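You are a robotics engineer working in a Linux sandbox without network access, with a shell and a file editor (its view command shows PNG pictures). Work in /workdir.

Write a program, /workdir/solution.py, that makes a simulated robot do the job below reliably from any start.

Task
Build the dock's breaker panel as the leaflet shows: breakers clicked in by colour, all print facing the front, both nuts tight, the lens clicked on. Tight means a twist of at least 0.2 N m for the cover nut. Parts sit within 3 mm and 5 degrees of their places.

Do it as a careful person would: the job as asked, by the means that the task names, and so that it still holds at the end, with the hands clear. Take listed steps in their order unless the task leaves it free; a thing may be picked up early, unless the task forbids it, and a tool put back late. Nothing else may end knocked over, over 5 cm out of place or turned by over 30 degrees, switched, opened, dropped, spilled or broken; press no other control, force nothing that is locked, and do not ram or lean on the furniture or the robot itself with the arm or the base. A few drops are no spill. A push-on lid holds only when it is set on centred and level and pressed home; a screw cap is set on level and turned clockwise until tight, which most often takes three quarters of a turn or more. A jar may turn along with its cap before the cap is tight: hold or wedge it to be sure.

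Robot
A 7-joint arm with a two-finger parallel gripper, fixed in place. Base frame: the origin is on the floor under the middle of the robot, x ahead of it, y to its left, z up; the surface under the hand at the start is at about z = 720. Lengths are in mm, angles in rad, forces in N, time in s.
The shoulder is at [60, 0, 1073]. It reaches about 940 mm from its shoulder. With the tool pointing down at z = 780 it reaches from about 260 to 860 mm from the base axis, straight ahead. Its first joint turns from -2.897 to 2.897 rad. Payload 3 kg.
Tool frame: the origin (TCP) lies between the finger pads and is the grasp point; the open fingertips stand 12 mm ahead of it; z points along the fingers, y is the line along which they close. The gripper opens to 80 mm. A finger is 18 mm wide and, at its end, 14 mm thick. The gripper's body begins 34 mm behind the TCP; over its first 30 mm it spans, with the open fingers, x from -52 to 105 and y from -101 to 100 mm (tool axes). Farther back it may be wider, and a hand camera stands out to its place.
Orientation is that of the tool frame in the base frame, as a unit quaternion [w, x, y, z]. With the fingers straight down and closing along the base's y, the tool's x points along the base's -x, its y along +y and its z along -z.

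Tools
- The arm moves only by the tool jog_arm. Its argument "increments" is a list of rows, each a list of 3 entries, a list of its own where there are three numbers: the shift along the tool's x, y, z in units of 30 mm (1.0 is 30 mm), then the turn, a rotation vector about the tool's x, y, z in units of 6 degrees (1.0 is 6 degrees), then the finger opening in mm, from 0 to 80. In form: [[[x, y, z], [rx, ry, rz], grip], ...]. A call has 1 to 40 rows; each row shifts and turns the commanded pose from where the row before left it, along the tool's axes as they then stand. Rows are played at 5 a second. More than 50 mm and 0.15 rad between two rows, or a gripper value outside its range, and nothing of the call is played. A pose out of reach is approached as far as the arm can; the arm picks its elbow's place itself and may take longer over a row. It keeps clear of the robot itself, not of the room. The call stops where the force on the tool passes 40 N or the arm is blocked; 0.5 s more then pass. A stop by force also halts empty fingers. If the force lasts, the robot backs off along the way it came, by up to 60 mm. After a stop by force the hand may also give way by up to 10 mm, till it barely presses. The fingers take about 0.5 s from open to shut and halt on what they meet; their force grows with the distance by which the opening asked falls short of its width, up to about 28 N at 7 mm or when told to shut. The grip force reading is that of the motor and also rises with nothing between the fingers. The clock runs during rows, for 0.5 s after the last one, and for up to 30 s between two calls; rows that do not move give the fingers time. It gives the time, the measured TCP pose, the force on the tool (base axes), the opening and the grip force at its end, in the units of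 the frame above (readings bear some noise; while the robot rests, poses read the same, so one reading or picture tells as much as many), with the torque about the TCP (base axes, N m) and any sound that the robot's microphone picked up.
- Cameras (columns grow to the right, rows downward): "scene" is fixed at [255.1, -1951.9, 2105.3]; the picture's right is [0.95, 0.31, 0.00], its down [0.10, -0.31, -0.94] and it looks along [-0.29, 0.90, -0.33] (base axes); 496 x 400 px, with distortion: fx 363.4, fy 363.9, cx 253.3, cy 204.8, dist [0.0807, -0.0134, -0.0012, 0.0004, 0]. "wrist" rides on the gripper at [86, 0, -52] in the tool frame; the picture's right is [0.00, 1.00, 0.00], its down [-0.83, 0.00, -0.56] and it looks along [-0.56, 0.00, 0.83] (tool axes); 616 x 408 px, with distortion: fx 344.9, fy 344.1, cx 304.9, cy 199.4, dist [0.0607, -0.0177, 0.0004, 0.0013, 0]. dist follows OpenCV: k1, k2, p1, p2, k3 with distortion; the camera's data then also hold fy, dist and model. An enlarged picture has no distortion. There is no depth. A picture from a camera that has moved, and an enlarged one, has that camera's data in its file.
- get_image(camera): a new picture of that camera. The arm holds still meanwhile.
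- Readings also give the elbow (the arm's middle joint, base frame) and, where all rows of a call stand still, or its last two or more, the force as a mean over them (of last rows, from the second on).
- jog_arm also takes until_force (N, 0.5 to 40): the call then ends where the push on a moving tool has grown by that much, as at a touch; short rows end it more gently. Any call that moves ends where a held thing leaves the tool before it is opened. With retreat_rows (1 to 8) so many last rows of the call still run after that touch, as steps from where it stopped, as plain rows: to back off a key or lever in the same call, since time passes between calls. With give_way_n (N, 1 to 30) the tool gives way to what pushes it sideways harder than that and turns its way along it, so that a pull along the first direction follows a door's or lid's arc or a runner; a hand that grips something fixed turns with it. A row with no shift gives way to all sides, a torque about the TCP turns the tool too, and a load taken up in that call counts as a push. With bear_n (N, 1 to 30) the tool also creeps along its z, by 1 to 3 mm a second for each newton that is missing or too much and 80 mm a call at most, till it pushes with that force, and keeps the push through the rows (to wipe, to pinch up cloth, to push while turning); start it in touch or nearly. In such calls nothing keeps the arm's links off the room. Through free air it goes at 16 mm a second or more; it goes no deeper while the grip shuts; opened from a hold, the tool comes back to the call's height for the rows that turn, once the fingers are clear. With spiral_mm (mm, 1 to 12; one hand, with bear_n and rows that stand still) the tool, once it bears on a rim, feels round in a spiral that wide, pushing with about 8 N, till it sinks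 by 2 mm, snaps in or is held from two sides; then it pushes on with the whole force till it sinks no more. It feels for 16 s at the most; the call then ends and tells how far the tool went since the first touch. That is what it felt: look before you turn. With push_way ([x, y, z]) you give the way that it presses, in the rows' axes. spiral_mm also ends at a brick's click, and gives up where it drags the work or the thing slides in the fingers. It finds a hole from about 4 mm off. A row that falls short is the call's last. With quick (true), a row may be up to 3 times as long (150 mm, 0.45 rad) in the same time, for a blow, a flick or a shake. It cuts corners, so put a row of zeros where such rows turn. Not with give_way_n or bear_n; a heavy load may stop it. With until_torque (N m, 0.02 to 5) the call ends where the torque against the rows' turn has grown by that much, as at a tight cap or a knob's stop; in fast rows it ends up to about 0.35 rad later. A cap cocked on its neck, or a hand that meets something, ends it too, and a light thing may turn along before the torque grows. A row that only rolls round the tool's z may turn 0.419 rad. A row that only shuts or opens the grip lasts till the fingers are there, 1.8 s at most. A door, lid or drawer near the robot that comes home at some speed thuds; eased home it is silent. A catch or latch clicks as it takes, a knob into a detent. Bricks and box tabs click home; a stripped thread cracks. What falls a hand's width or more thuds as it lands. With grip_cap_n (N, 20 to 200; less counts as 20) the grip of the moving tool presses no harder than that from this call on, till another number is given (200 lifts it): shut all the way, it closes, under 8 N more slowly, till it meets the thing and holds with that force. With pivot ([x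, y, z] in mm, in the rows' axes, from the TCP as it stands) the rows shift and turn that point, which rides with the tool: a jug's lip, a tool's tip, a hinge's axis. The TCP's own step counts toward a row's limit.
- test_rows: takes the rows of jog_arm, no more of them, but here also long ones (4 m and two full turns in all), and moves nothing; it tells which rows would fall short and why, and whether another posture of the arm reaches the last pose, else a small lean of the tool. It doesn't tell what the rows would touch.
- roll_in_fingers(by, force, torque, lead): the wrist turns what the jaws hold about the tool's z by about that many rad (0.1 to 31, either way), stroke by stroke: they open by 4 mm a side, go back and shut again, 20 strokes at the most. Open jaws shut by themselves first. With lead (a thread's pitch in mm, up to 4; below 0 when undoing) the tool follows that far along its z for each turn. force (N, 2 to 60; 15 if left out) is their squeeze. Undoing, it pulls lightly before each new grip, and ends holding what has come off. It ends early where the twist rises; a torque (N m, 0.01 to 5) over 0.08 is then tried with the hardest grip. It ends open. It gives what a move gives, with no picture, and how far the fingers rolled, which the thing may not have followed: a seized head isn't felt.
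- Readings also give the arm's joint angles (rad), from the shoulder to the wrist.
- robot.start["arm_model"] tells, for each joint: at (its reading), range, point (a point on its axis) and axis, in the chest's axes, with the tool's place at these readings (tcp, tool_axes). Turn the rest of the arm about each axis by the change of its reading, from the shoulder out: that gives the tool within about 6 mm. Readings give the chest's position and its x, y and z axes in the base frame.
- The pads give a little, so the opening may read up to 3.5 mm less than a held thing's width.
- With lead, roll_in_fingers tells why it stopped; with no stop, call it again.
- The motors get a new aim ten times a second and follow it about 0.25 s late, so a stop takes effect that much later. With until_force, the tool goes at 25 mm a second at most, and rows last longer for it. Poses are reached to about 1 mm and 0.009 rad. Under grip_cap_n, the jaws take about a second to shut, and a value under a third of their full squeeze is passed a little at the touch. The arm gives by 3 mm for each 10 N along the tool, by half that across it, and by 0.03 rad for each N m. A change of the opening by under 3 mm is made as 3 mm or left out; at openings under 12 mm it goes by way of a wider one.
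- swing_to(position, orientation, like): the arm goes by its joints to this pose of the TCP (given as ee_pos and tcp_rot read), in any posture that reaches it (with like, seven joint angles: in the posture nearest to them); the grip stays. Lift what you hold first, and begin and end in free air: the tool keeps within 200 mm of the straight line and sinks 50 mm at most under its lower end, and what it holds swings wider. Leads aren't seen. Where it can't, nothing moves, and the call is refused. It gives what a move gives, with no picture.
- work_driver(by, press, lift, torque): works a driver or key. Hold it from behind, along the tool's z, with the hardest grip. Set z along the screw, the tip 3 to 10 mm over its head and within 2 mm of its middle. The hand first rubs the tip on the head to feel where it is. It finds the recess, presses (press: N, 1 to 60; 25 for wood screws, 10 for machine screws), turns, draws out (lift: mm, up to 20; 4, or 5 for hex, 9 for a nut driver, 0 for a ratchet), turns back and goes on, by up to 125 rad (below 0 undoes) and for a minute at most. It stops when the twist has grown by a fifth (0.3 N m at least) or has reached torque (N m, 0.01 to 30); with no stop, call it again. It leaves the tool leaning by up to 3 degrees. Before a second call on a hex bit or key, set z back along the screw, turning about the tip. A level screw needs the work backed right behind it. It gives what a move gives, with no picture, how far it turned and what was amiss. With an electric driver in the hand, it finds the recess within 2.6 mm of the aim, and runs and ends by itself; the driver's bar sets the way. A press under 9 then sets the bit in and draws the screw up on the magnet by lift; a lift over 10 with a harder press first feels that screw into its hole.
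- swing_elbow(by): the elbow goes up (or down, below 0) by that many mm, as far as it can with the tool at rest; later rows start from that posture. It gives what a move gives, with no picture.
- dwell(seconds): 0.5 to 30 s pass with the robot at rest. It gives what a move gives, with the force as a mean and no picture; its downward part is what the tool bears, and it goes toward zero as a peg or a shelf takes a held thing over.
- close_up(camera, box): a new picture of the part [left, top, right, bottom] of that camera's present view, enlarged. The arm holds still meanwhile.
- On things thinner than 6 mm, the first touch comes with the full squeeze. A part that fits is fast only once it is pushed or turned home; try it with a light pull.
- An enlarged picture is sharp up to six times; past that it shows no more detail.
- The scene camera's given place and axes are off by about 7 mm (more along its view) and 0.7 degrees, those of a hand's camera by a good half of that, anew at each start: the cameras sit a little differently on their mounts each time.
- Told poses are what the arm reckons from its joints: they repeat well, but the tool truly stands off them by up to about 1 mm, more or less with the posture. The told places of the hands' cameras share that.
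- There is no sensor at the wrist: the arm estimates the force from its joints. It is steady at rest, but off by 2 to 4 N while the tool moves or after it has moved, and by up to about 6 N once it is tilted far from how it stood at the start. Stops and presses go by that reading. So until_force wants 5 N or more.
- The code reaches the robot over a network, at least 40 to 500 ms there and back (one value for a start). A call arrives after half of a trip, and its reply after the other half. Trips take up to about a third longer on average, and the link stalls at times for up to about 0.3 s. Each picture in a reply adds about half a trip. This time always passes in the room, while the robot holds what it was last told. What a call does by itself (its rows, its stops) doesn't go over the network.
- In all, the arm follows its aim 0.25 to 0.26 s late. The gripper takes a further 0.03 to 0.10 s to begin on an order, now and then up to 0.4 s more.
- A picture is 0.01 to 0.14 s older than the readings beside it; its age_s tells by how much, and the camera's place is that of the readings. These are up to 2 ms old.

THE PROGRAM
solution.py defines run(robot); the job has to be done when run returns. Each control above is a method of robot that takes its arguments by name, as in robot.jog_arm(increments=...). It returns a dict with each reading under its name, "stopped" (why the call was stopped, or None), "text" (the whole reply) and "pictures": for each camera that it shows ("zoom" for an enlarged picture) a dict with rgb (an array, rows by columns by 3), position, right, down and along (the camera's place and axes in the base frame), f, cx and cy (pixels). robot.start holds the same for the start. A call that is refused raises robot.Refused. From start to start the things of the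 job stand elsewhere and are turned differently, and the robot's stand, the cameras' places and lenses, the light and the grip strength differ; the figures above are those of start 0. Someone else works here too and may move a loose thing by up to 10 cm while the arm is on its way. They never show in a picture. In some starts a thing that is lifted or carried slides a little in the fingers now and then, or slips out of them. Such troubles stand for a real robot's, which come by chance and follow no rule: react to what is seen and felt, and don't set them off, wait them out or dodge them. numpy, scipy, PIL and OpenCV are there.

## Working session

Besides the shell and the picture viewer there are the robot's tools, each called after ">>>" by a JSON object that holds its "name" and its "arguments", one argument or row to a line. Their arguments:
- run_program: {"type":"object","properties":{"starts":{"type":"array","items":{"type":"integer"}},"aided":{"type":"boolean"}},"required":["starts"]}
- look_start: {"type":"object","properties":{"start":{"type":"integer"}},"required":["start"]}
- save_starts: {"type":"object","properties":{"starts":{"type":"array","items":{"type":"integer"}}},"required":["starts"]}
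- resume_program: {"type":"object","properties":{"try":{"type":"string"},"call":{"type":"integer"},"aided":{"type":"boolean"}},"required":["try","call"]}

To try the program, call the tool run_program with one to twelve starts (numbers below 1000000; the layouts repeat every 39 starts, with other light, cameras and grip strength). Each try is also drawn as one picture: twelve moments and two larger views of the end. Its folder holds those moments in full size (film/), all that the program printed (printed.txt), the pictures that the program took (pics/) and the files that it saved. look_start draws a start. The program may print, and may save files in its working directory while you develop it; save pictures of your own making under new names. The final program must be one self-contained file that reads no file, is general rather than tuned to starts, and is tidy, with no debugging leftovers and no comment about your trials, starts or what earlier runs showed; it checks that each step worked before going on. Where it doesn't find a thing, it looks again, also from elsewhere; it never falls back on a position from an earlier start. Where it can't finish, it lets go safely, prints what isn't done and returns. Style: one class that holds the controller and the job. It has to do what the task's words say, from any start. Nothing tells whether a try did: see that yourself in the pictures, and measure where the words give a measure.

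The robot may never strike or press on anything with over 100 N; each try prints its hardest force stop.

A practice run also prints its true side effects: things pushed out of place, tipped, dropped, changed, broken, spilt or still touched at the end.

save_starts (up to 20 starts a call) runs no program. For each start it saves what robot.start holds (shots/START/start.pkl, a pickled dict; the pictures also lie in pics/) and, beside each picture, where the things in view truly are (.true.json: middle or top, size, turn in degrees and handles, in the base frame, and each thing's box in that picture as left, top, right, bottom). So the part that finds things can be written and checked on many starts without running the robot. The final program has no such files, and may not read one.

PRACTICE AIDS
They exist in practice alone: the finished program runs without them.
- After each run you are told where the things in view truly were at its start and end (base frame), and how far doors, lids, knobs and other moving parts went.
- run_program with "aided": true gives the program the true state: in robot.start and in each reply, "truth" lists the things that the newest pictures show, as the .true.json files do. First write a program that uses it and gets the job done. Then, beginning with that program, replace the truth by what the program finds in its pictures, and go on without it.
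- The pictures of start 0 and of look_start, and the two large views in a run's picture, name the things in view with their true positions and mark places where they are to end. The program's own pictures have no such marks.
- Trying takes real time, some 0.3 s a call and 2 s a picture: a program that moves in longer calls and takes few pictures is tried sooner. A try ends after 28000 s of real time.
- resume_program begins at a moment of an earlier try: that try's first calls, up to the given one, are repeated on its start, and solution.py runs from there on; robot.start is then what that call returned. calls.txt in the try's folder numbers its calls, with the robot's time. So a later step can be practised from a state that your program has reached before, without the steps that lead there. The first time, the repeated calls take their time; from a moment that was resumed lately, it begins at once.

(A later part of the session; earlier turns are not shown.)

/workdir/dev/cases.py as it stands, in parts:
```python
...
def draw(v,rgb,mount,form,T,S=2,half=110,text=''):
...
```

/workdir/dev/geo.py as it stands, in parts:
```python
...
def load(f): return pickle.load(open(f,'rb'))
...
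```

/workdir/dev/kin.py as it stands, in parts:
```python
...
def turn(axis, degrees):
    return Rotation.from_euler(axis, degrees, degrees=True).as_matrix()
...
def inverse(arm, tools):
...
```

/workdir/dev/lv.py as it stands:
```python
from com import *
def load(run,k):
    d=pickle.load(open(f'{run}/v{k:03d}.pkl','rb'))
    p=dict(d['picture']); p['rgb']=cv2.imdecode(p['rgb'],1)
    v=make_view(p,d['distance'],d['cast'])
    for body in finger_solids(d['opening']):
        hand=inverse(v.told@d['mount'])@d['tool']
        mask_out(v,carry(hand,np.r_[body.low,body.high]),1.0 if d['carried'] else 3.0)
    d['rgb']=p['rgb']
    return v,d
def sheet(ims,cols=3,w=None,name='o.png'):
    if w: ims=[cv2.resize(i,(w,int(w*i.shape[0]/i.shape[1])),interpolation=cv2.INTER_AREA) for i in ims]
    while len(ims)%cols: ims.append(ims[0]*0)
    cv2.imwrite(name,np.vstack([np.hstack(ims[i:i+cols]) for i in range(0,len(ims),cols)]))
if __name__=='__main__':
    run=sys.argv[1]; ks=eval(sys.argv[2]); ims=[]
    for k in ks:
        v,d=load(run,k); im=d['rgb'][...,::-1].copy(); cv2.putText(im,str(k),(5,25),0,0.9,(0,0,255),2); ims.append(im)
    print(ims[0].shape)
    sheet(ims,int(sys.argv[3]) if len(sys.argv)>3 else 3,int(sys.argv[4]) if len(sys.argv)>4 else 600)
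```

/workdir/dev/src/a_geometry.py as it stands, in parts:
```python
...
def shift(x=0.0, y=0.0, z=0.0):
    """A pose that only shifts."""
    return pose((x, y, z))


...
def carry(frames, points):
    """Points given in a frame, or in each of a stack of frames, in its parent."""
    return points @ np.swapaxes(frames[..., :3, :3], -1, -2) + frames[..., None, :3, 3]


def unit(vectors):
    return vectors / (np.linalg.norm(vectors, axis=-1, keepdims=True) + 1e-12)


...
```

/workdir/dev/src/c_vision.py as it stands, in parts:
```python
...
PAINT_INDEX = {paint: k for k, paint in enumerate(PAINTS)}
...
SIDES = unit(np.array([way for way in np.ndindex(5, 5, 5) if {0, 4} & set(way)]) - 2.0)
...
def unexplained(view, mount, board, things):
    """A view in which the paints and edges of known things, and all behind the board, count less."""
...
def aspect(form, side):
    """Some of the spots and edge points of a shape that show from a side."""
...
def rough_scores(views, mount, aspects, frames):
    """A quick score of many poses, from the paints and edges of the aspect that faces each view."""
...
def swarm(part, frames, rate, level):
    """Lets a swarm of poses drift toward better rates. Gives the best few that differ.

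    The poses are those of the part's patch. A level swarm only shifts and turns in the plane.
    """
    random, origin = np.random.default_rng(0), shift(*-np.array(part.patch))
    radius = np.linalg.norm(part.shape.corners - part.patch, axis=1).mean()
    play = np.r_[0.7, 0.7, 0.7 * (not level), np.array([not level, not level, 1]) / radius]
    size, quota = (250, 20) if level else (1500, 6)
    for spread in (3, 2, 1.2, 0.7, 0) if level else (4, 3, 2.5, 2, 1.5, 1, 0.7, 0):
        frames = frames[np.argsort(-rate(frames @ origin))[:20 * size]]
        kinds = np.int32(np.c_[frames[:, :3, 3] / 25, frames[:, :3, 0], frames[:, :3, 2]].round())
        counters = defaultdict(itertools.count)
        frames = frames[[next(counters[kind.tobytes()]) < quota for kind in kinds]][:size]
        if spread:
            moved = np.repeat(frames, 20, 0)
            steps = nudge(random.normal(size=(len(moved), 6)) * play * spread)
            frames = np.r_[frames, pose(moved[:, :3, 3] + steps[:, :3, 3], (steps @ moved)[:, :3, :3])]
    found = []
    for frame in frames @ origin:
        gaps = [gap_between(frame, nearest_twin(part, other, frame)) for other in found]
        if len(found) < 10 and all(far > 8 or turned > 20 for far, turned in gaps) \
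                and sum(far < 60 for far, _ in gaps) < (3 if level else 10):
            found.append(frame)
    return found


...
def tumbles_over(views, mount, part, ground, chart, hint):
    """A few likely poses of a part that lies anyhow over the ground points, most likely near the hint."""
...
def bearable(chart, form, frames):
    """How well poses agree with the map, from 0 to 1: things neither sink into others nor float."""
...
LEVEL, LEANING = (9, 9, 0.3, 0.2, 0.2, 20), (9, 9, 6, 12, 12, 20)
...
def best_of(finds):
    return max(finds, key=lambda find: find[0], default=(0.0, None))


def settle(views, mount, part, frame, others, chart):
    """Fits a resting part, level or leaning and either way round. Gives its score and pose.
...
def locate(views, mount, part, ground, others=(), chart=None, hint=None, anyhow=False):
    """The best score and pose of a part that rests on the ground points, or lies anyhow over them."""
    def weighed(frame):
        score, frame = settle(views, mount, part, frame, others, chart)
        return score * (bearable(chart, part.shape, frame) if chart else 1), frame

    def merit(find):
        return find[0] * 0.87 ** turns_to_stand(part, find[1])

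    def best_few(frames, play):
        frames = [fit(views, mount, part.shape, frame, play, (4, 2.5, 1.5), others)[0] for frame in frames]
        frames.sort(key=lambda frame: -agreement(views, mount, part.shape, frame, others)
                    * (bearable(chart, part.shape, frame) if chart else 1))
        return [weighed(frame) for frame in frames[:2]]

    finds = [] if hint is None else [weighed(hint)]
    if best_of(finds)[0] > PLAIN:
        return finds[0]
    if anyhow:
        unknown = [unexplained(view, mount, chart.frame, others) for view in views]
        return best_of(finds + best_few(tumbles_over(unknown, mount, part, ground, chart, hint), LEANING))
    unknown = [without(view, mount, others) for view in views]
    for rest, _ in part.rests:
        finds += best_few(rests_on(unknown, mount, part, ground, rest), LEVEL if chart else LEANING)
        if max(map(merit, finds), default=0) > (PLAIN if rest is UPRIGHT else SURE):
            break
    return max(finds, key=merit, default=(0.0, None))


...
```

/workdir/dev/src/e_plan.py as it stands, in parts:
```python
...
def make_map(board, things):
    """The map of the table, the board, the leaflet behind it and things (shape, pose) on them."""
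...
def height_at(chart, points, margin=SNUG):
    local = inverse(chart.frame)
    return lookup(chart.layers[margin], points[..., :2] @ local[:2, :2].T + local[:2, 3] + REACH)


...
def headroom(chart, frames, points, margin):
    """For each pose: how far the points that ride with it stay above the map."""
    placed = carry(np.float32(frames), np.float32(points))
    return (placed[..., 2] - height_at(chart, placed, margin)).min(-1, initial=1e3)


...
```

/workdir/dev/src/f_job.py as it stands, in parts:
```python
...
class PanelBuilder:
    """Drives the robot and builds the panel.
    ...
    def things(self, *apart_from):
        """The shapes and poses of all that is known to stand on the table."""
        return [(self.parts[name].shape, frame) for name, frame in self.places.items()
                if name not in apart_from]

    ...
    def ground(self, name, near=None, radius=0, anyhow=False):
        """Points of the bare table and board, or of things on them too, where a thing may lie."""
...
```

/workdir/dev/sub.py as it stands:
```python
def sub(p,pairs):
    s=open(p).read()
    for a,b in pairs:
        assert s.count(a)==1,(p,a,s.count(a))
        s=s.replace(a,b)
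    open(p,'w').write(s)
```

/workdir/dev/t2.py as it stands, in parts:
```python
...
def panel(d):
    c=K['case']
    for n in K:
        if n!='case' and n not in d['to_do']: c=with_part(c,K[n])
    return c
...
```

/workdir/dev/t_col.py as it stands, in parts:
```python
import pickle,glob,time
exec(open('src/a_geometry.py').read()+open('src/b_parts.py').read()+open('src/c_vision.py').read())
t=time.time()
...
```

>>> {"name": "run_program", "arguments": {
  "starts": [126,130,134,138,141,147,148,150,151,153]
}}

```text
start 126: the program ran to its end; ended at 1096 s after 476 calls; force stops 0; side effects: none; picture: runs/026_start126/film.png
truly, at the start (base frame, mm): neutral bar middle [665.0, 175.0, 737.0], turned -90.0 degrees; ground bar middle [694.0, 36.0, 737.0], turned -27.0 degrees; panel cover middle [625.0, -420.0, 752.0], turned -90.0 degrees; double breaker middle [590.0, 195.0, 753.0], turned -90.0 degrees; surge module middle [427.0, 49.0, 737.0], turned -154.0 degrees; red breaker middle [497.0, 195.0, 753.0], turned -90.0 degrees; yellow breaker middle [598.0, 132.0, 741.0], turned -133.0 degrees; blue breaker middle [497.0, 125.0, 753.0], turned -90.0 degrees; green breaker middle [590.0, 55.0, 753.0], turned -90.0 degrees; cover nut middle [497.0, -490.0, 737.0], turned -90.0 degrees; cover nut middle [497.0, -420.0, 737.0], turned -90.0 degrees; lamp lens middle [514.0, -349.0, 737.0], turned -45.0 degrees; dock panel case middle [565.0, -140.0, 756.0], turned -90.0 degrees; dock panel parts board middle [595.0, -150.0, 729.0], turned -90.0 degrees
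truly, at the end (base frame, mm): panel cover middle [566.0, -141.0, 778.0], turned -90.0 degrees; double breaker middle [565.0, -77.0, 758.0], turned -90.0 degrees; surge module middle [565.0, -115.0, 754.0], turned -90.0 degrees; red breaker middle [565.0, -140.0, 758.0], turned -90.0 degrees; yellow breaker middle [565.0, -166.0, 758.0], turned -90.0 degrees; blue breaker middle [565.0, -191.0, 758.0], turned -90.0 degrees; green breaker middle [565.0, -216.0, 758.0], turned -90.0 degrees; cover nut middle [509.0, -37.0, 776.0], turned -124.0 degrees; cover nut middle [621.0, -243.0, 776.0], turned 146.0 degrees; lamp lens middle [617.0, -46.0, 777.0], turned -160.0 degrees; dock panel case middle [565.0, -140.0, 756.0], turned -90.0 degrees; dock panel parts board middle [595.0, -150.0, 729.0], turned -90.0 degrees; dock panel leaflet middle [861.0, 35.0, 853.0], turned -92.0 degrees; yellow t-shirt middle [878.0, -360.0, 726.0], its own corners (two of the hem, then the upper outer ends) [[754.0, -194.0, 722.0], [754.0, -526.0, 722.0], [857.0, -429.0, 725.0], [862.0, -291.0, 725.0]], the middle of its top edge [778.0, -360.0, 726.0], 52% lying open
truly, parts that move: moth block drawer slides from 0 (shut) to 270 (open) mm: 0 at the start, 0 to 0 on the way, 0 at the end; backup power button slides from 0 (shut) to 4 (open) mm: -0 at the start, -0 to -0 on the way, -0 at the end; soap bar drawer slides from 0 (shut) to 270 (open) mm: 0 at the start, 0 to 0 on the way, 0 at the end
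The panel is built.

start 130: the program did not end by itself; ended at 400 s after 234 calls; force stops 0; side effects: none; picture: runs/026_start130/film.png
truly, at the start (base frame, mm): neutral bar middle [461.0, 724.0, 737.0], turned 83.0 degrees; ground bar middle [590.0, 621.0, 737.0], turned 143.0 degrees; panel cover middle [810.0, 286.0, 752.0], turned -45.0 degrees; double breaker middle [350.0, 697.0, 753.0], turned -45.0 degrees; surge module middle [508.0, 296.0, 732.0], turned 126.0 degrees; red breaker middle [284.0, 631.0, 753.0], turned -45.0 degrees; yellow breaker middle [404.0, 642.0, 753.0], turned -45.0 degrees; blue breaker middle [321.0, 578.0, 741.0], turned -154.0 degrees; green breaker middle [449.0, 598.0, 753.0], turned -45.0 degrees; cover nut middle [769.0, 146.0, 737.0], turned -45.0 degrees; cover nut middle [719.0, 196.0, 737.0], turned -45.0 degrees; lamp lens middle [648.0, 250.0, 737.0], turned 16.0 degrees; dock panel case middle [569.0, 442.0, 756.0], turned -45.0 degrees; dock panel parts board middle [598.0, 456.0, 729.0], turned -45.0 degrees
truly, at the end (base frame, mm): neutral bar middle [461.0, 725.0, 737.0], turned 83.0 degrees; ground bar middle [590.0, 621.0, 737.0], turned 143.0 degrees; panel cover middle [810.0, 287.0, 752.0], turned -45.0 degrees; double breaker middle [525.0, 488.0, 758.0], turned -45.0 degrees; surge module middle [552.0, 461.0, 755.0], turned -45.0 degrees; red breaker middle [570.0, 443.0, 758.0], turned -45.0 degrees; yellow breaker middle [588.0, 425.0, 758.0], turned -45.0 degrees; blue breaker middle [575.0, 366.0, 752.0], turned -45.0 degrees; green breaker middle [449.0, 598.0, 753.0], turned -45.0 degrees; cover nut middle [769.0, 147.0, 737.0], turned -45.0 degrees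; cover nut middle [719.0, 196.0, 737.0], turned -45.0 degrees; lamp lens middle [648.0, 251.0, 737.0], turned 16.0 degrees; dock panel case middle [570.0, 443.0, 756.0], turned -45.0 degrees; dock panel parts board middle [598.0, 457.0, 729.0], turned -45.0 degrees; dock panel leaflet middle [655.0, 777.0, 853.0], turned -46.0 degrees; yellow t-shirt middle [946.0, 508.0, 726.0], its own corners (two of the hem, then the upper outer ends) [[741.0, 538.0, 722.0], [976.0, 303.0, 722.0], [980.0, 444.0, 725.0], [886.0, 545.0, 725.0]], the middle of its top edge [876.0, 437.0, 726.0], 52% lying open
truly, parts that move: moth block drawer slides from 0 (shut) to 270 (open) mm: 0 at the start, 0 to 0 on the way, 0 at the end; soap bar drawer slides from 0 (shut) to 270 (open) mm: 0 at the start, 0 to 0 on the way, 0 at the end
Beginning anew with the blue breaker: it slipped out of the fingers.

start 134: the program did not end by itself; ended at 733 s after 394 calls; force stops 0; side effects: none; picture: runs/026_start134/film.png
truly, at the start (base frame, mm): neutral bar middle [733.0, 199.0, 737.0], turned 116.0 degrees; ground bar middle [775.0, -24.0, 737.0], turned 120.0 degrees; panel cover middle [675.0, -370.0, 752.0], turned -90.0 degrees; double breaker middle [621.0, 250.0, 753.0], turned 150.0 degrees; surge module middle [484.0, -167.0, 737.0], turned 180.0 degrees; red breaker middle [547.0, 226.0, 741.0], turned 147.0 degrees; yellow breaker middle [640.0, 168.0, 753.0], turned -90.0 degrees; blue breaker middle [547.0, 175.0, 753.0], turned -90.0 degrees; green breaker middle [640.0, 105.0, 753.0], turned -90.0 degrees; cover nut middle [547.0, -440.0, 737.0], turned -90.0 degrees; cover nut middle [547.0, -370.0, 737.0], turned -90.0 degrees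; lamp lens middle [537.0, -311.0, 737.0], turned -179.0 degrees
truly, at the end (base frame, mm): neutral bar middle [713.0, 24.0, 763.0], turned 2.0 degrees; ground bar middle [562.0, -90.0, 748.0], turned -89.0 degrees; panel cover middle [676.0, -370.0, 752.0], turned -90.0 degrees; double breaker middle [617.0, -27.0, 758.0], turned -90.0 degrees; surge module middle [617.0, -65.0, 754.0], turned -90.0 degrees; red breaker middle [617.0, -90.0, 758.0], turned -90.0 degrees; yellow breaker middle [617.0, -116.0, 758.0], turned -90.0 degrees; blue breaker middle [617.0, -141.0, 758.0], turned -90.0 degrees; green breaker middle [617.0, -166.0, 758.0], turned -90.0 degrees; cover nut middle [548.0, -440.0, 737.0], turned -90.0 degrees; cover nut middle [548.0, -370.0, 737.0], turned -90.0 degrees; lamp lens middle [538.0, -311.0, 737.0], turned -179.0 degrees; dock panel leaflet middle [915.0, 84.0, 853.0], turned -91.0 degrees; dock panel case middle [617.0, -90.0, 756.0], turned -90.0 degrees; dock panel parts board middle [646.0, -100.0, 729.0], turned -90.0 degrees
truly, parts that move: moth block drawer slides from 0 (shut) to 270 (open) mm: 0 at the start, 0 to 0 on the way, 0 at the end; soap bar drawer slides from 0 (shut) to 270 (open) mm: 0 at the start, 0 to 0 on the way, 0 at the end
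Beginning anew with the surge module: it slipped out of the fingers.
Beginning anew with the surge module: things have been moved.
Beginning anew with the neutral bar: it slipped out of the fingers.

start 138: the program ran to its end; ended at 1159 s after 487 calls; force stops 0; side effects: none; picture: runs/026_start138/film.png
truly, at the start (base frame, mm): neutral bar middle [299.0, 764.0, 737.0], turned -26.0 degrees; ground bar middle [472.0, 643.0, 737.0], turned -46.0 degrees; panel cover middle [739.0, 286.0, 752.0], turned -45.0 degrees; double breaker middle [267.0, 686.0, 753.0], turned -82.0 degrees; surge module middle [319.0, 490.0, 741.0], turned -78.0 degrees; red breaker middle [214.0, 631.0, 753.0], turned -45.0 degrees; yellow breaker middle [334.0, 654.0, 741.0], turned -36.0 degrees; blue breaker middle [263.0, 581.0, 753.0], turned -45.0 degrees; green breaker middle [378.0, 597.0, 753.0], turned -45.0 degrees; cover nut middle [698.0, 146.0, 737.0], turned -45.0 degrees; cover nut middle [648.0, 196.0, 737.0], turned -45.0 degrees; lamp lens middle [606.0, 262.0, 737.0], turned -154.0 degrees
truly, at the end (base frame, mm): panel cover middle [500.0, 442.0, 778.0], turned -45.0 degrees; double breaker middle [454.0, 487.0, 758.0], turned -45.0 degrees; surge module middle [481.0, 460.0, 754.0], turned -45.0 degrees; red breaker middle [499.0, 442.0, 758.0], turned -45.0 degrees; yellow breaker middle [517.0, 424.0, 758.0], turned -45.0 degrees; blue breaker middle [535.0, 406.0, 758.0], turned -45.0 degrees; green breaker middle [553.0, 388.0, 758.0], turned -45.0 degrees; cover nut middle [387.0, 475.0, 776.0], turned -173.0 degrees; cover nut middle [612.0, 409.0, 776.0], turned -168.0 degrees; lamp lens middle [470.0, 546.0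, 777.0], turned 68.0 degrees; dock panel case middle [499.0, 442.0, 756.0], turned -45.0 degrees; dock panel parts board middle [527.0, 456.0, 729.0], turned -45.0 degrees; dock panel leaflet middle [585.0, 768.0, 853.0], turned -47.0 degrees; yellow t-shirt middle [876.0, 508.0, 726.0], its own corners (two of the hem, then the upper outer ends) [[670.0, 538.0, 722.0], [906.0, 302.0, 722.0], [909.0, 444.0, 725.0], [815.0, 545.0, 725.0]], the middle of its top edge [805.0, 437.0, 726.0], 52% lying open
truly, parts that move: soap bar drawer slides from 0 (shut) to 270 (open) mm: 0 at the start, 0 to 0 on the way, 0 at the end
The panel is built.

start 141: the program ran to its end; ended at 1036 s after 466 calls; force stops 0; side effects: none; picture: runs/026_start141/film.png
truly, at the start (base frame, mm): neutral bar middle [354.0, 777.0, 737.0], turned -57.0 degrees; ground bar middle [611.0, 577.0, 737.0], turned 130.0 degrees; panel cover middle [774.0, 322.0, 752.0], turned -45.0 degrees; double breaker middle [315.0, 732.0, 753.0], turned -45.0 degrees; surge module middle [348.0, 567.0, 750.0], turned -45.0 degrees; red breaker middle [249.0, 666.0, 753.0], turned -45.0 degrees; yellow breaker middle [384.0, 687.0, 741.0], turned -84.0 degrees; blue breaker middle [299.0, 617.0, 753.0], turned -45.0 degrees; green breaker middle [414.0, 633.0, 753.0], turned -45.0 degrees; cover nut middle [733.0, 182.0, 737.0], turned -45.0 degrees; cover nut middle [684.0, 231.0, 737.0], turned -45.0 degrees; lamp lens middle [634.0, 281.0, 737.0], turned -45.0 degrees; dock panel case middle [534.0, 477.0, 756.0], turned -45.0 degrees; dock panel parts board middle [562.0, 491.0, 729.0], turned -45.0 degrees
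truly, at the end (base frame, mm): panel cover middle [535.0, 477.0, 778.0], turned -45.0 degrees; double breaker middle [489.0, 523.0, 758.0], turned -45.0 degrees; surge module middle [516.0, 496.0, 754.0], turned -46.0 degrees; red breaker middle [534.0, 478.0, 758.0], turned -45.0 degrees; yellow breaker middle [552.0, 460.0, 758.0], turned -45.0 degrees; blue breaker middle [570.0, 442.0, 758.0], turned -45.0 degrees; green breaker middle [588.0, 424.0, 758.0], turned -45.0 degrees; cover nut middle [422.0, 511.0, 776.0], turned -169.0 degrees; lamp lens middle [504.0, 581.0, 777.0], turned 64.0 degrees; dock panel case middle [534.0, 478.0, 756.0], turned -45.0 degrees; dock panel parts board middle [563.0, 492.0, 729.0], turned -45.0 degrees; dock panel leaflet middle [583.0, 837.0, 853.0], turned -45.0 degrees; yellow t-shirt middle [911.0, 543.0, 726.0], its own corners (two of the hem, then the upper outer ends) [[706.0, 573.0, 722.0], [941.0, 338.0, 722.0], [944.0, 480.0, 725.0], [851.0, 580.0, 725.0]], the middle of its top edge [840.0, 472.0, 726.0], 52% lying open
truly, parts that move: moth block drawer slides from 0 (shut) to 270 (open) mm: 0 at the start, 0 to 0 on the way, 0 at the end
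Beginning anew with the main breaker: the fingers met something.
The panel is built.

start 147: the program did not end by itself; ended at 243 s after 118 calls; force stops 0; side effects: none; picture: runs/026_start147/film.png
truly, at the start (base frame, mm): neutral bar middle [488.0, 683.0, 737.0], turned -45.0 degrees; ground bar middle [697.0, 510.0, 737.0], turned 175.0 degrees; panel cover middle [880.0, 215.0, 752.0], turned -45.0 degrees; double breaker middle [421.0, 626.0, 753.0], turned -45.0 degrees; surge module middle [454.0, 461.0, 750.0], turned -45.0 degrees; red breaker middle [355.0, 560.0, 753.0], turned -45.0 degrees; yellow breaker middle [475.0, 571.0, 753.0], turned -45.0 degrees; blue breaker middle [425.0, 508.0, 741.0], turned 43.0 degrees; green breaker middle [531.0, 542.0, 741.0], turned -166.0 degrees; cover nut middle [839.0, 75.0, 737.0], turned -45.0 degrees; cover nut middle [790.0, 125.0, 737.0], turned -45.0 degrees; lamp lens middle [728.0, 185.0, 737.0], turned 70.0 degrees
truly, at the end (base frame, mm): neutral bar middle [488.0, 683.0, 737.0], turned -45.0 degrees; ground bar middle [697.0, 510.0, 737.0], turned 175.0 degrees; panel cover middle [880.0, 216.0, 752.0], turned -45.0 degrees; double breaker middle [595.0, 416.0, 758.0], turned -45.0 degrees; surge module middle [623.0, 388.0, 760.0], turned -45.0 degrees; red breaker middle [355.0, 560.0, 753.0], turned -45.0 degrees; yellow breaker middle [475.0, 571.0, 753.0], turned -45.0 degrees; blue breaker middle [426.0, 508.0, 741.0], turned 40.0 degrees; green breaker middle [531.0, 542.0, 741.0], turned -165.0 degrees; cover nut middle [839.0, 76.0, 737.0], turned -45.0 degrees; cover nut middle [790.0, 125.0, 737.0], turned -45.0 degrees; lamp lens middle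 [728.0, 185.0, 737.0], turned 70.0 degrees; dock panel case middle [640.0, 371.0, 756.0], turned -45.0 degrees; dock panel parts board middle [668.0, 385.0, 729.0], turned -45.0 degrees; dock panel leaflet middle [708.0, 723.0, 853.0], turned -43.0 degrees; yellow t-shirt middle [1017.0, 437.0, 726.0], its own corners (two of the hem, then the upper outer ends) [[812.0, 467.0, 722.0], [1047.0, 232.0, 722.0], [1051.0, 374.0, 725.0], [957.0, 474.0, 725.0]], the middle of its top edge [946.0, 366.0, 726.0], 52% lying open
Beginning anew with the surge module: it slipped out of the fingers.

start 148: the program ran to its end; ended at 1147 s after 475 calls; force stops 0; side effects: none; picture: runs/026_start148/film.png
truly, at the start (base frame, mm): neutral bar middle [684.0, 355.0, 737.0], turned -121.0 degrees; ground bar middle [721.0, 209.0, 737.0], turned 45.0 degrees; panel cover middle [625.0, -270.0, 752.0], turned -90.0 degrees; double breaker middle [590.0, 345.0, 753.0], turned -90.0 degrees; surge module middle [461.0, 200.0, 741.0], turned -122.0 degrees; red breaker middle [497.0, 345.0, 753.0], turned -90.0 degrees; yellow breaker middle [590.0, 268.0, 753.0], turned -90.0 degrees; blue breaker middle [497.0, 275.0, 753.0], turned -90.0 degrees; green breaker middle [590.0, 205.0, 753.0], turned -90.0 degrees; cover nut middle [478.0, -325.0, 737.0], turned -163.0 degrees; cover nut middle [497.0, -270.0, 737.0], turned -90.0 degrees; lamp lens middle [497.0, -200.0, 737.0], turned -90.0 degrees; dock panel case middle [565.0, 10.0, 756.0], turned -90.0 degrees; dock panel parts board middle [595.0, 0.0, 729.0], turned -90.0 degrees
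truly, at the end (base frame, mm): panel cover middle [566.0, 9.0, 778.0], turned -90.0 degrees; double breaker middle [565.0, 73.0, 758.0], turned -90.0 degrees; surge module middle [565.0, 35.0, 754.0], turned -90.0 degrees; red breaker middle [565.0, 10.0, 758.0], turned -90.0 degrees; yellow breaker middle [565.0, -16.0, 758.0], turned -90.0 degrees; blue breaker middle [565.0, -41.0, 758.0], turned -90.0 degrees; green breaker middle [565.0, -66.0, 758.0], turned -90.0 degrees; cover nut middle [509.0, 113.0, 776.0], turned 177.0 degrees; cover nut middle [621.0, -93.0, 776.0], turned 147.0 degrees; lamp lens middle [618.0, 104.0, 777.0], turned -172.0 degrees; dock panel case middle [565.0, 10.0, 756.0], turned -90.0 degrees; dock panel parts board middle [595.0, 0.0, 729.0], turned -90.0 degrees; dock panel leaflet middle [860.0, 190.0, 853.0], turned -90.0 degrees; yellow t-shirt middle [878.0, -210.0, 726.0], its own corners (two of the hem, then the upper outer ends) [[754.0, -44.0, 722.0], [754.0, -376.0, 722.0], [857.0, -279.0, 725.0], [862.0, -141.0, 725.0]], the middle of its top edge [778.0, -210.0, 726.0], 52% lying open
truly, parts that move: moth block drawer slides from 0 (shut) to 270 (open) mm: 0 at the start, 0 to 0 on the way, 0 at the end; soap bar drawer slides from 0 (shut) to 270 (open) mm: 0 at the start, 0 to 0 on the way, 0 at the end
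Beginning anew with the neutral bar: it slipped out of the fingers.
Beginning anew with the cover: it slipped out of the fingers.
The panel is built.

start 150: the program ran to its end; ended at 1068 s after 448 calls; force stops 0; side effects: none; picture: runs/026_start150/film.png
truly, at the start (base frame, mm): neutral bar middle [411.0, 777.0, 737.0], turned -94.0 degrees; ground bar middle [591.0, 606.0, 737.0], turned -42.0 degrees; panel cover middle [810.0, 286.0, 752.0], turned -45.0 degrees; double breaker middle [350.0, 696.0, 753.0], turned -45.0 degrees; surge module middle [386.0, 495.0, 741.0], turned -51.0 degrees; red breaker middle [284.0, 631.0, 753.0], turned -45.0 degrees; yellow breaker middle [405.0, 642.0, 753.0], turned -45.0 degrees; blue breaker middle [334.0, 581.0, 753.0], turned -45.0 degrees; green breaker middle [449.0, 597.0, 753.0], turned -45.0 degrees; lamp lens middle [668.0, 219.0, 737.0], turned -172.0 degrees
truly, at the end (base frame, mm): panel cover middle [571.0, 442.0, 778.0], turned -45.0 degrees; double breaker middle [526.0, 488.0, 758.0], turned -45.0 degrees; surge module middle [552.0, 461.0, 755.0], turned -45.0 degrees; red breaker middle [570.0, 443.0, 758.0], turned -45.0 degrees; yellow breaker middle [588.0, 425.0, 758.0], turned -45.0 degrees; blue breaker middle [606.0, 407.0, 758.0], turned -45.0 degrees; green breaker middle [624.0, 389.0, 758.0], turned -45.0 degrees; cover nut middle [458.0, 476.0, 776.0], turned -170.0 degrees; cover nut middle [683.0, 409.0, 776.0], turned -170.0 degrees; lamp lens middle [541.0, 546.0, 777.0], turned 54.0 degrees; dock panel case middle [570.0, 443.0, 756.0], turned -45.0 degrees; dock panel parts board middle [598.0, 456.0, 729.0], turned -45.0 degrees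; dock panel leaflet middle [635.0, 796.0, 853.0], turned -47.0 degrees; yellow t-shirt middle [946.0, 508.0, 726.0], its own corners (two of the hem, then the upper outer ends) [[741.0, 538.0, 722.0], [976.0, 302.0, 722.0], [980.0, 444.0, 725.0], [886.0, 545.0, 725.0]], the middle of its top edge [876.0, 437.0, 726.0], 52% lying open
truly, parts that move: backup power button slides from 0 (shut) to 4 (open) mm: -0 at the start, -0 to -0 on the way, -0 at the end
Beginning anew with the neutral bar: things have been moved.
Beginning anew with the neutral bar: things have been moved.
The panel is built.

start 151: the program did not end by itself; ended at 171 s after 87 calls; force stops 0; side effects: none; picture: runs/026_start151/film.png
truly, at the start (base frame, mm): neutral bar middle [451.0, 649.0, 737.0], turned 131.0 degrees; ground bar middle [556.0, 560.0, 737.0], turned 169.0 degrees; panel cover middle [810.0, 215.0, 752.0], turned -45.0 degrees; double breaker middle [350.0, 626.0, 753.0], turned -45.0 degrees; surge module middle [417.0, 454.0, 741.0], turned -178.0 degrees; red breaker middle [284.0, 560.0, 753.0], turned -45.0 degrees; yellow breaker middle [400.0, 590.0, 741.0], turned -26.0 degrees; blue breaker middle [334.0, 495.0, 741.0], turned 138.0 degrees; green breaker middle [465.0, 512.0, 741.0], turned -5.0 degrees; cover nut middle [719.0, 125.0, 737.0], turned -45.0 degrees; lamp lens middle [670.0, 175.0, 737.0], turned -45.0 degrees; dock panel case middle [569.0, 371.0, 756.0], turned -45.0 degrees; dock panel parts board middle [598.0, 385.0, 729.0], turned -45.0 degrees
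truly, at the end (base frame, mm): neutral bar middle [451.0, 649.0, 737.0], turned 131.0 degrees; ground bar middle [556.0, 560.0, 737.0], turned 169.0 degrees; panel cover middle [810.0, 215.0, 752.0], turned -45.0 degrees; double breaker middle [568.0, 411.0, 757.0], turned 135.0 degrees; surge module middle [417.0, 454.0, 741.0], turned -177.0 degrees; red breaker middle [284.0, 560.0, 753.0], turned -45.0 degrees; yellow breaker middle [400.0, 590.0, 741.0], turned -26.0 degrees; blue breaker middle [334.0, 495.0, 741.0], turned 137.0 degrees; green breaker middle [465.0, 512.0, 741.0], turned -5.0 degrees; dock panel case middle [569.0, 371.0, 756.0], turned -45.0 degrees; dock panel parts board middle [598.0, 385.0, 729.0], turned -45.0 degrees; dock panel leaflet middle [652.0, 705.0, 853.0], turned -47.0 degrees
truly, parts that move: moth block drawer slides from 0 (shut) to 270 (open) mm: 0 at the start, 0 to 0 on the way, 0 at the end
Beginning anew with the main breaker: it slipped out of the fingers.

start 153: the program ran to its end; ended at 984 s after 433 calls; force stops 0; side effects: none; picture: runs/026_start153/film.png
truly, at the start (base frame, mm): neutral bar middle [738.0, 162.0, 737.0], turned -153.0 degrees; ground bar middle [763.0, -116.0, 737.0], turned 114.0 degrees; panel cover middle [675.0, -470.0, 752.0], turned -90.0 degrees; double breaker middle [640.0, 145.0, 753.0], turned -90.0 degrees; surge module middle [491.0, 10.0, 739.0], turned -180.0 degrees; red breaker middle [547.0, 145.0, 753.0], turned -90.0 degrees; yellow breaker middle [640.0, 68.0, 753.0], turned -90.0 degrees; blue breaker middle [547.0, 75.0, 753.0], turned -90.0 degrees; green breaker middle [640.0, 5.0, 753.0], turned -90.0 degrees; cover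 nut middle [534.0, -555.0, 737.0], turned -53.0 degrees; cover nut middle [529.0, -457.0, 737.0], turned 99.0 degrees; lamp lens middle [547.0, -400.0, 737.0], turned -90.0 degrees; dock panel case middle [615.0, -190.0, 756.0], turned -90.0 degrees; dock panel parts board middle [645.0, -200.0, 729.0], turned -90.0 degrees
truly, at the end (base frame, mm): panel cover middle [616.0, -191.0, 778.0], turned -90.0 degrees; double breaker middle [615.0, -127.0, 758.0], turned -90.0 degrees; surge module middle [615.0, -165.0, 755.0], turned -90.0 degrees; red breaker middle [615.0, -190.0, 758.0], turned -90.0 degrees; yellow breaker middle [615.0, -216.0, 758.0], turned -90.0 degrees; blue breaker middle [615.0, -241.0, 758.0], turned -90.0 degrees; green breaker middle [615.0, -267.0, 758.0], turned -90.0 degrees; cover nut middle [559.0, -87.0, 776.0], turned 88.0 degrees; lamp lens middle [667.0, -96.0, 777.0], turned 156.0 degrees; dock panel case middle [615.0, -190.0, 756.0], turned -90.0 degrees; dock panel parts board middle [645.0, -200.0, 729.0], turned -90.0 degrees; dock panel leaflet middle [910.0, -10.0, 853.0], turned -90.0 degrees; yellow t-shirt middle [928.0, -410.0, 726.0], its own corners (two of the hem, then the upper outer ends) [[804.0, -244.0, 722.0], [804.0, -576.0, 722.0], [907.0, -479.0, 725.0], [912.0, -341.0, 725.0]], the middle of its top edge [828.0, -410.0, 726.0], 52% lying open
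Beginning anew with the surge module: the fingers missed it.
The panel is built.
```

```bash
cd /workdir/runs; for s in 130 134 147 151; do echo == $s; tail -14 026_start$s/log.txt | cut -c1-200; cat 026_start$s/printed.txt | tail -3; done; free -m; dmesg 2>/dev/null | tail -8; cat /sys/fs/cgroup/memory.max 2>/dev/null
```

```text
== 130
    v54 locate blue breaker 0.68 (-281.2 -101.9 12.7 y51.9 t90.3) moved 0.8 0
  set_down (-320.0 -175.0 -9.0 y-0.0 t0.0) t=354 cpu=99
    v55 held 0.71 [-0.15  0.45 -0.07  0.02 -0.   -0.03]
    release t=365 cpu=100
  next_move blue breaker 0 t=371 cpu=100
    -> next_move Move(w33 o44 seat=seat goal(50.7 1.1 4.4 y-0.1 t0.0))
  pick blue breaker Move(w33 o44 seat=seat goal(50.7 1.1 4.4 y-0.1 t0.0)) t=371 cpu=100
    v56 locate blue breaker 0.66 (-319.0 -174.6 -8.4 y-0.3 t0.2) moved 1.2 0
  insert (-54.7 -679.0 -724.8 y44.9 t0.0) t=384 cpu=101
    ! the held thing left the tool  (7.8 -5.5 126.1 y-0.6 t179.7) op 0.0  
    !!! insert it slipped out of the fingers
  search blue breaker t=387 cpu=101
    inspect blue breaker (8.0 -5.7 79.6 y-0.6 t0.3) 0.45 t=387 cpu=101
      v58 locate blue breaker 0.02 (7.5 -7.5 82.0 y-175.8 t2.9) moved 3.0 175
Beginning anew with the blue breaker: it slipped out of the fingers.
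== 134
  release t=686 cpu=126
  v78 case 0.58 (-0.1 1.7 0.2 y0.1 t0.0) True
    off seat [-0.03  0.11 -0.73  0.02 -0.07  0.86] lift -0.7 0.63
install neutral bar t=692 cpu=127
  next_move neutral bar 0 t=692 cpu=127
    -> next_move Move(w12 o23 seat=seat goal(-0.2 56.7 12.2 y0.1 t0.0))
  pick neutral bar Move(w12 o23 seat=seat goal(-0.2 56.7 12.2 y0.1 t0.0)) t=692 cpu=127
    v79 locate neutral bar 0.71 (-289.1 118.5 0.6 y-153.7 t0.4) moved 0.8 0
  insert (-144.4 -615.2 -717.0 y90.1 t0.0) t=707 cpu=128
    ! the held thing left the tool  (-109.5 99.8 95.6 y-95.8 t179.6) op 0.0  
    !!! insert it slipped out of the fingers
  search neutral bar t=713 cpu=128
    inspect neutral bar (-109.4 99.9 75.6 y84.2 t0.4) 0.45 t=713 cpu=128
      v81 locate neutral bar 0.27 (-114.4 86.2 0.4 y-89.6 t0.2) moved 76.5 6
Beginning anew with the surge module: it slipped out of the fingers.
Beginning anew with the surge module: things have been moved.
Beginning anew with the neutral bar: it slipped out of the fingers.
== 147
  next_move surge module 0 t=195 cpu=85
    -> next_move Move(w33 o44 seat=seat goal(-25.3 0.1 4.3 y-0.1 t0.0))
  pick surge module Move(w33 o44 seat=seat goal(-25.3 0.1 4.3 y-0.1 t0.0)) t=195 cpu=85
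    v39 locate surge module 0.50 (-195.4 -67.7 0.7 y-0.3 t0.3) moved 1.2 1
  insert (-207.8 -732.4 -724.5 y44.9 t0.0) t=212 cpu=87
    approach (-207.8 -732.4 -724.5 y44.9 t0.0) 1.5 t=215 cpu=87
      v40 held 0.63 [-0.15 -0.17  0.99  0.05 -0.   -0.13]
      v40 case 0.66 (-0.1 0.5 0.1 y-0.1 t0.0) True
      ! stopped in row 1: the held thing left the tool  (-24.5 0.4 98.2 y179.8 t180.0) op 0.0  
      !!! approach it slipped out of the fingers
    !!! insert it slipped out of the fingers
  search surge module t=220 cpu=88
    inspect surge module (-24.3 0.2 50.7 y-0.1 t0.0) 0.45 t=220 cpu=88
      v42 locate surge module 0.24 (-10.1 -63.1 12.1 y-82.4 t90.1) moved 75.4 120
Beginning anew with the surge module: it slipped out of the fingers.
== 151
  search neutral bar t=131 cpu=69
    inspect neutral bar (-280.1 113.2 0.5 y176.5 t1.1) 0.45 t=131 cpu=69
      v34 locate neutral bar 0.55 (-279.8 113.0 0.6 y176.4 t0.9) moved 0.4 0
      -> inspect True
  next_move main breaker 0 t=137 cpu=71
    -> next_move Move(w33 o44 seat=seat goal(-63.5 0.0 4.4 y0.0 t0.0))
  pick main breaker Move(w33 o44 seat=seat goal(-63.5 0.0 4.4 y0.0 t0.0)) t=137 cpu=71
    v35 locate main breaker 0.68 (-334.5 24.7 0.8 y0.2 t0.3) moved 0.2 0
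  insert (-185.3 -710.2 -724.4 y45.0 t0.0) t=151 cpu=72
    ! the held thing left the tool  (-103.5 14.6 114.2 y-0.0 t179.6) op 0.0  
    !!! insert it slipped out of the fingers
  search main breaker t=152 cpu=72
    inspect main breaker (-103.6 14.9 67.7 y-0.0 t0.4) 0.45 t=152 cpu=72
      v37 locate main breaker 0.17 (-60.1 174.0 -0.2 y89.7 t0.2) moved 178.3 90
Beginning anew with the main breaker: it slipped out of the fingers.
               total        used        free      shared  buff/cache   available
Mem:            3984         365        3362          13         478        3619
Swap:              0           0           0
```

```bash
cd /workdir/dev; cat > q2.py <<'E'
from t2 import *
import resource
C={0:(130,60,'blue breaker',(8.0,-5.7,79.6,-0.6)),1:(134,83,'neutral bar',(-109.4,99.9,75.6,84.2)),2:(147,44,'surge module',(-24.3,.2,50.7,0)),3:(151,39,'main breaker',(-103.6,14.9,67.7,0))}
from cases import draw
ims=[]
for i in eval(sys.argv[1]):
    s,k,name,H=C[i]; run=f'../runs/026_start{s}'; V=[load(run,j) for j in range(k-3,k+1)]; d=V[-1][1]; views=[v for v,_ in V]
    b=PanelBuilder.__new__(PanelBuilder); b.parts=dict(K); b.parts['case']=panel(d); b.board=d['board']; b.mount=d['mount']; b.places=dict(d['places']); b.doubts={}
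    H=d['board']@shift(*H[:3])@turn('z',H[3]); t0=time.process_time(); m0=resource.getrusage(0).ru_maxrss/1e3
    o=b.things(name); A,F=locate(views,b.mount,K[name],b.ground(name,H,150,True),o,make_map(b.board,o),H,True)
    print(s,name,'%.2f'%A,vec(inverse(b.board)@F),'%.0f s'%(time.process_time()-t0),'MB',m0,resource.getrusage(0).ru_maxrss/1e3,flush=True)
    pickle.dump((F,o,d['board'],d['places']['case']),open(f'/tmp/tum{20+i}.pkl','wb'))
    ims+=[draw(v,e['rgb'],d['mount'],K[name].shape,F,text=f'{s} {name} {A:.2f}',half=80) for v,e in V]
sheet(ims,4)
E
ls ../runs/026_start130/v*.pkl | tail -1; ls ../runs/026_start134/v*.pkl | tail -1;  OMP_NUM_THREADS=1 python3 q2.py "range(4)"; tail -2 ../runs/026_start151/calls.txt
```

```text
../runs/026_start130/v060.pkl
../runs/026_start134/v083.pkl
130 blue breaker 0.57 [ 57.14 -74.2   23.54 -78.03 -57.45 -58.95] 36 s MB 241.228 1699.876
134 neutral bar 0.61 [-113.81  102.46   41.23  106.13  108.96  -33.15] 34 s MB 1699.876 1705.092
147 surge module 0.33 [-17.38  -0.26  12.4   -0.39 -10.01   1.57] 33 s MB 1705.092 1715.3
151 main breaker 0.48 [-28.92  28.55  53.56   1.77 179.3   -4.89] 35 s MB 1715.3 1716.712
86 170.4 s swing_to
87 170.5 s close_up
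```

View /workdir/dev/o.png

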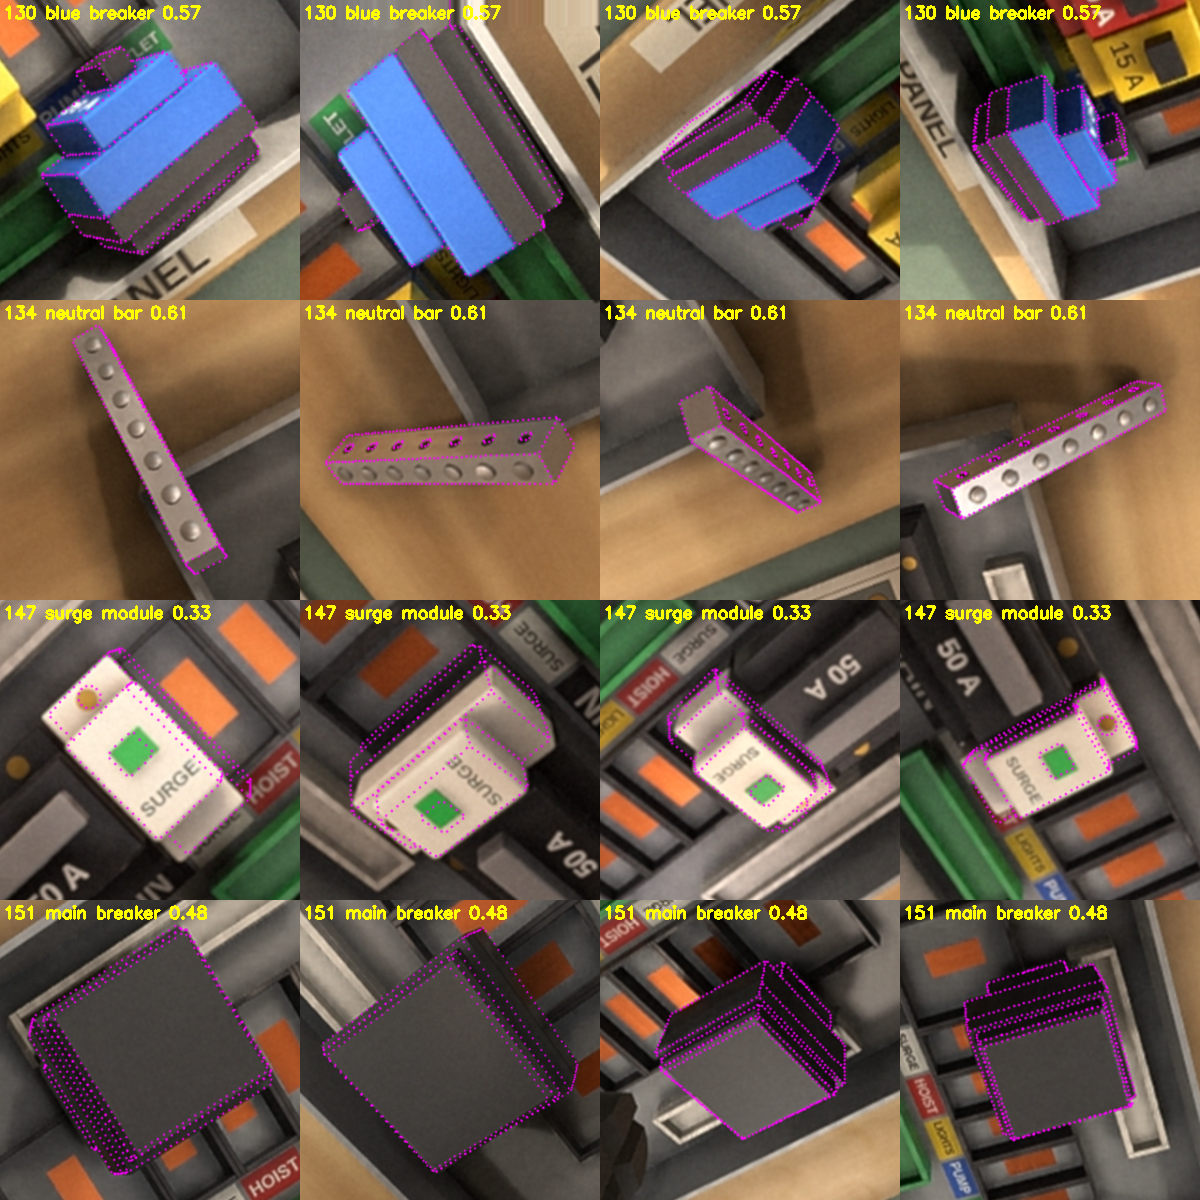

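```bash
cd /workdir/dev; python3 - <<'E'
from sub import sub
sub('src/a_geometry.py',[("""def unit(vectors):""","""def in_batches(function, frames, size):
    \"\"\"A function's values for a large stack of poses, worked out a few at a time to spare memory.\"\"\"
    return np.concatenate([function(some) for some in np.array_split(frames, len(frames) // size + 1)])


def unit(vectors):""")])
sub('src/c_vision.py',[("np.argsort(-rate(frames @ origin))","np.argsort(-in_batches(rate, frames @ origin, 16000))"),
("""        return best_of(finds + best_few(tumbles_over(unknown, mount, part, ground, chart, hint), LEANING))
""","""        finds += best_few(tumbles_over(unknown, mount, part, ground, chart, hint), LEANING)
        return max(finds, key=merit)
""")])
sub('src/e_plan.py',[("""    placed = carry(np.float32(frames), np.float32(points))
    return (placed[..., 2] - height_at(chart, placed, margin)).min(-1, initial=1e3)
""","""    def least(some):
        placed = carry(np.float32(some), np.float32(points))
        return (placed[..., 2] - height_at(chart, placed, margin)).min(-1)

    return least(frames) if frames.ndim == 2 else in_batches(least, frames, 100)
""")])
E
cat > q3.py <<'E'
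from t2 import *
import resource
from cases import draw
s,k,name,H=(147,44,'surge module',(-24.3,.2,50.7,0)); run=f'../runs/026_start{s}'; V=[load(run,j) for j in range(k-3,k+1)]; d=V[-1][1]; views=[v for v,_ in V]
b=PanelBuilder.__new__(PanelBuilder); b.parts=dict(K); b.parts['case']=panel(d); b.board=d['board']; b.mount=d['mount']; b.places=dict(d['places']); b.doubts={}
o=b.things(name); chart=make_map(b.board,o); R=[]
for z in (8,11):
  for a in (-8,0,8):
    for c in (-8,0,8):
        A,F=settle(views,b.mount,K[name],b.board@shift(-24,0,z+21)@turn('x',a)@turn('y',c)@shift(z=-21),o,chart); R.append((A,F)); print('%.2f %.2f'%(A,bearable(chart,K[name].shape,F)),vec(inverse(b.board)@F))
A,F=best_of(R)
H=d['board']@shift(*H[:3])@turn('z',H[3])
U=[unexplained(v,b.mount,chart.frame,o) for v in views]; t0=time.time()
G=tumbles_over(U,b.mount,K[name],b.ground(name,H,150,True),chart,H)[::4]; print(time.time()-t0,resource.getrusage(0).ru_maxrss/1e3)
asp=[aspect(K[name].shape,x) for x in SIDES]
for T in [F]+G: print(vec(inverse(b.board)@T),rough_scores(U,b.mount,asp,T[None]),bearable(chart,K[name].shape,T))
sheet([draw(v,e['rgb'],d['mount'],K[name].shape,F,text=f'{s} {name} {A:.2f}',half=80) for v,e in V]+[draw(v,np.uint8(np.dstack([u.paints[...,PAINT_INDEX[p]] for p in ('white','green','dark')])*255),d['mount'],K[name].shape,F,half=80) for u,v in zip(U,views)],4)
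E
OMP_NUM_THREADS=1 python3 q3.py
```

```text
0.43 1.00 [-23.03   0.17  10.73   0.53  -1.96   0.23]
0.42 1.00 [-23.29   0.22  10.57   0.61  -1.3    0.33]
0.36 1.00 [-28.45   0.49  10.49   0.92   6.73   0.06]
0.43 1.00 [-22.98   0.26  10.73   0.69  -2.12   0.12]
0.40 1.00 [-23.66   0.27   9.71   0.18  -0.3    0.49]
0.36 1.00 [-27.65   0.06   9.95   0.05   8.01   2.33]
0.43 1.00 [-22.88   0.45  10.65   0.97  -2.48  -0.1 ]
0.42 1.00 [-23.4    0.56  10.26   1.    -1.05   0.37]
0.36 1.00 [-28.35   0.77  10.02   1.07   6.24  -0.09]
0.43 1.00 [-23.08   0.14  10.71   0.46  -1.84   0.28]
0.41 1.00 [-23.61   0.25  10.66   0.76  -0.14   0.42]
0.35 1.00 [-28.74   0.21  11.13   0.72   9.08   0.57]
0.43 1.00 [-23.18   0.27  10.62   0.69  -1.57   0.27]
0.41 1.00 [-23.65   0.07  10.59   0.24  -0.17   0.42]
0.37 1.00 [-27.88  -0.11  11.12   0.12   8.09   1.73]
0.43 1.00 [-23.13   0.35  10.62   0.82  -1.7    0.17]
0.42 1.00 [-23.27   0.52  10.48   1.04  -1.37   0.22]
0.35 1.00 [-29.08   0.94  10.92   1.71   9.85   0.08]
22.73994207382202 496.08
[-22.98   0.26  10.73   0.69  -2.12   0.12] [0.21] 1.0
[105.52   9.98  25.06  -3.51  44.    -1.92] [0.28] 1.0
[101.41  23.58  24.34   1.3   63.93  24.05] [0.27] 1.0
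[108.04   9.75  14.18   5.61  50.84   7.15] [0.27] 1.0
[  99.82  -40.4    47.63  -27.47 -170.69   13.72] [0.27] 1.0
[98.99 14.89 26.71  1.13 66.96  2.59] [0.26] 1.0
[ 85.06 -52.46  47.97 131.72  98.55 -39.65] [0.26] 1.0
[104.78  18.18  25.05  -1.71  46.77   0.72] [0.26] 1.0
[-17.24  -1.97  13.04  -2.89 -11.33   0.98] [0.26] 1.0
[ 105.07    8.38   21.87  -90.77    0.11 -147.03] [0.26] 1.0
[  93.85  -57.21   44.71  106.48 -133.56   -4.74] [0.25] 1.0
```

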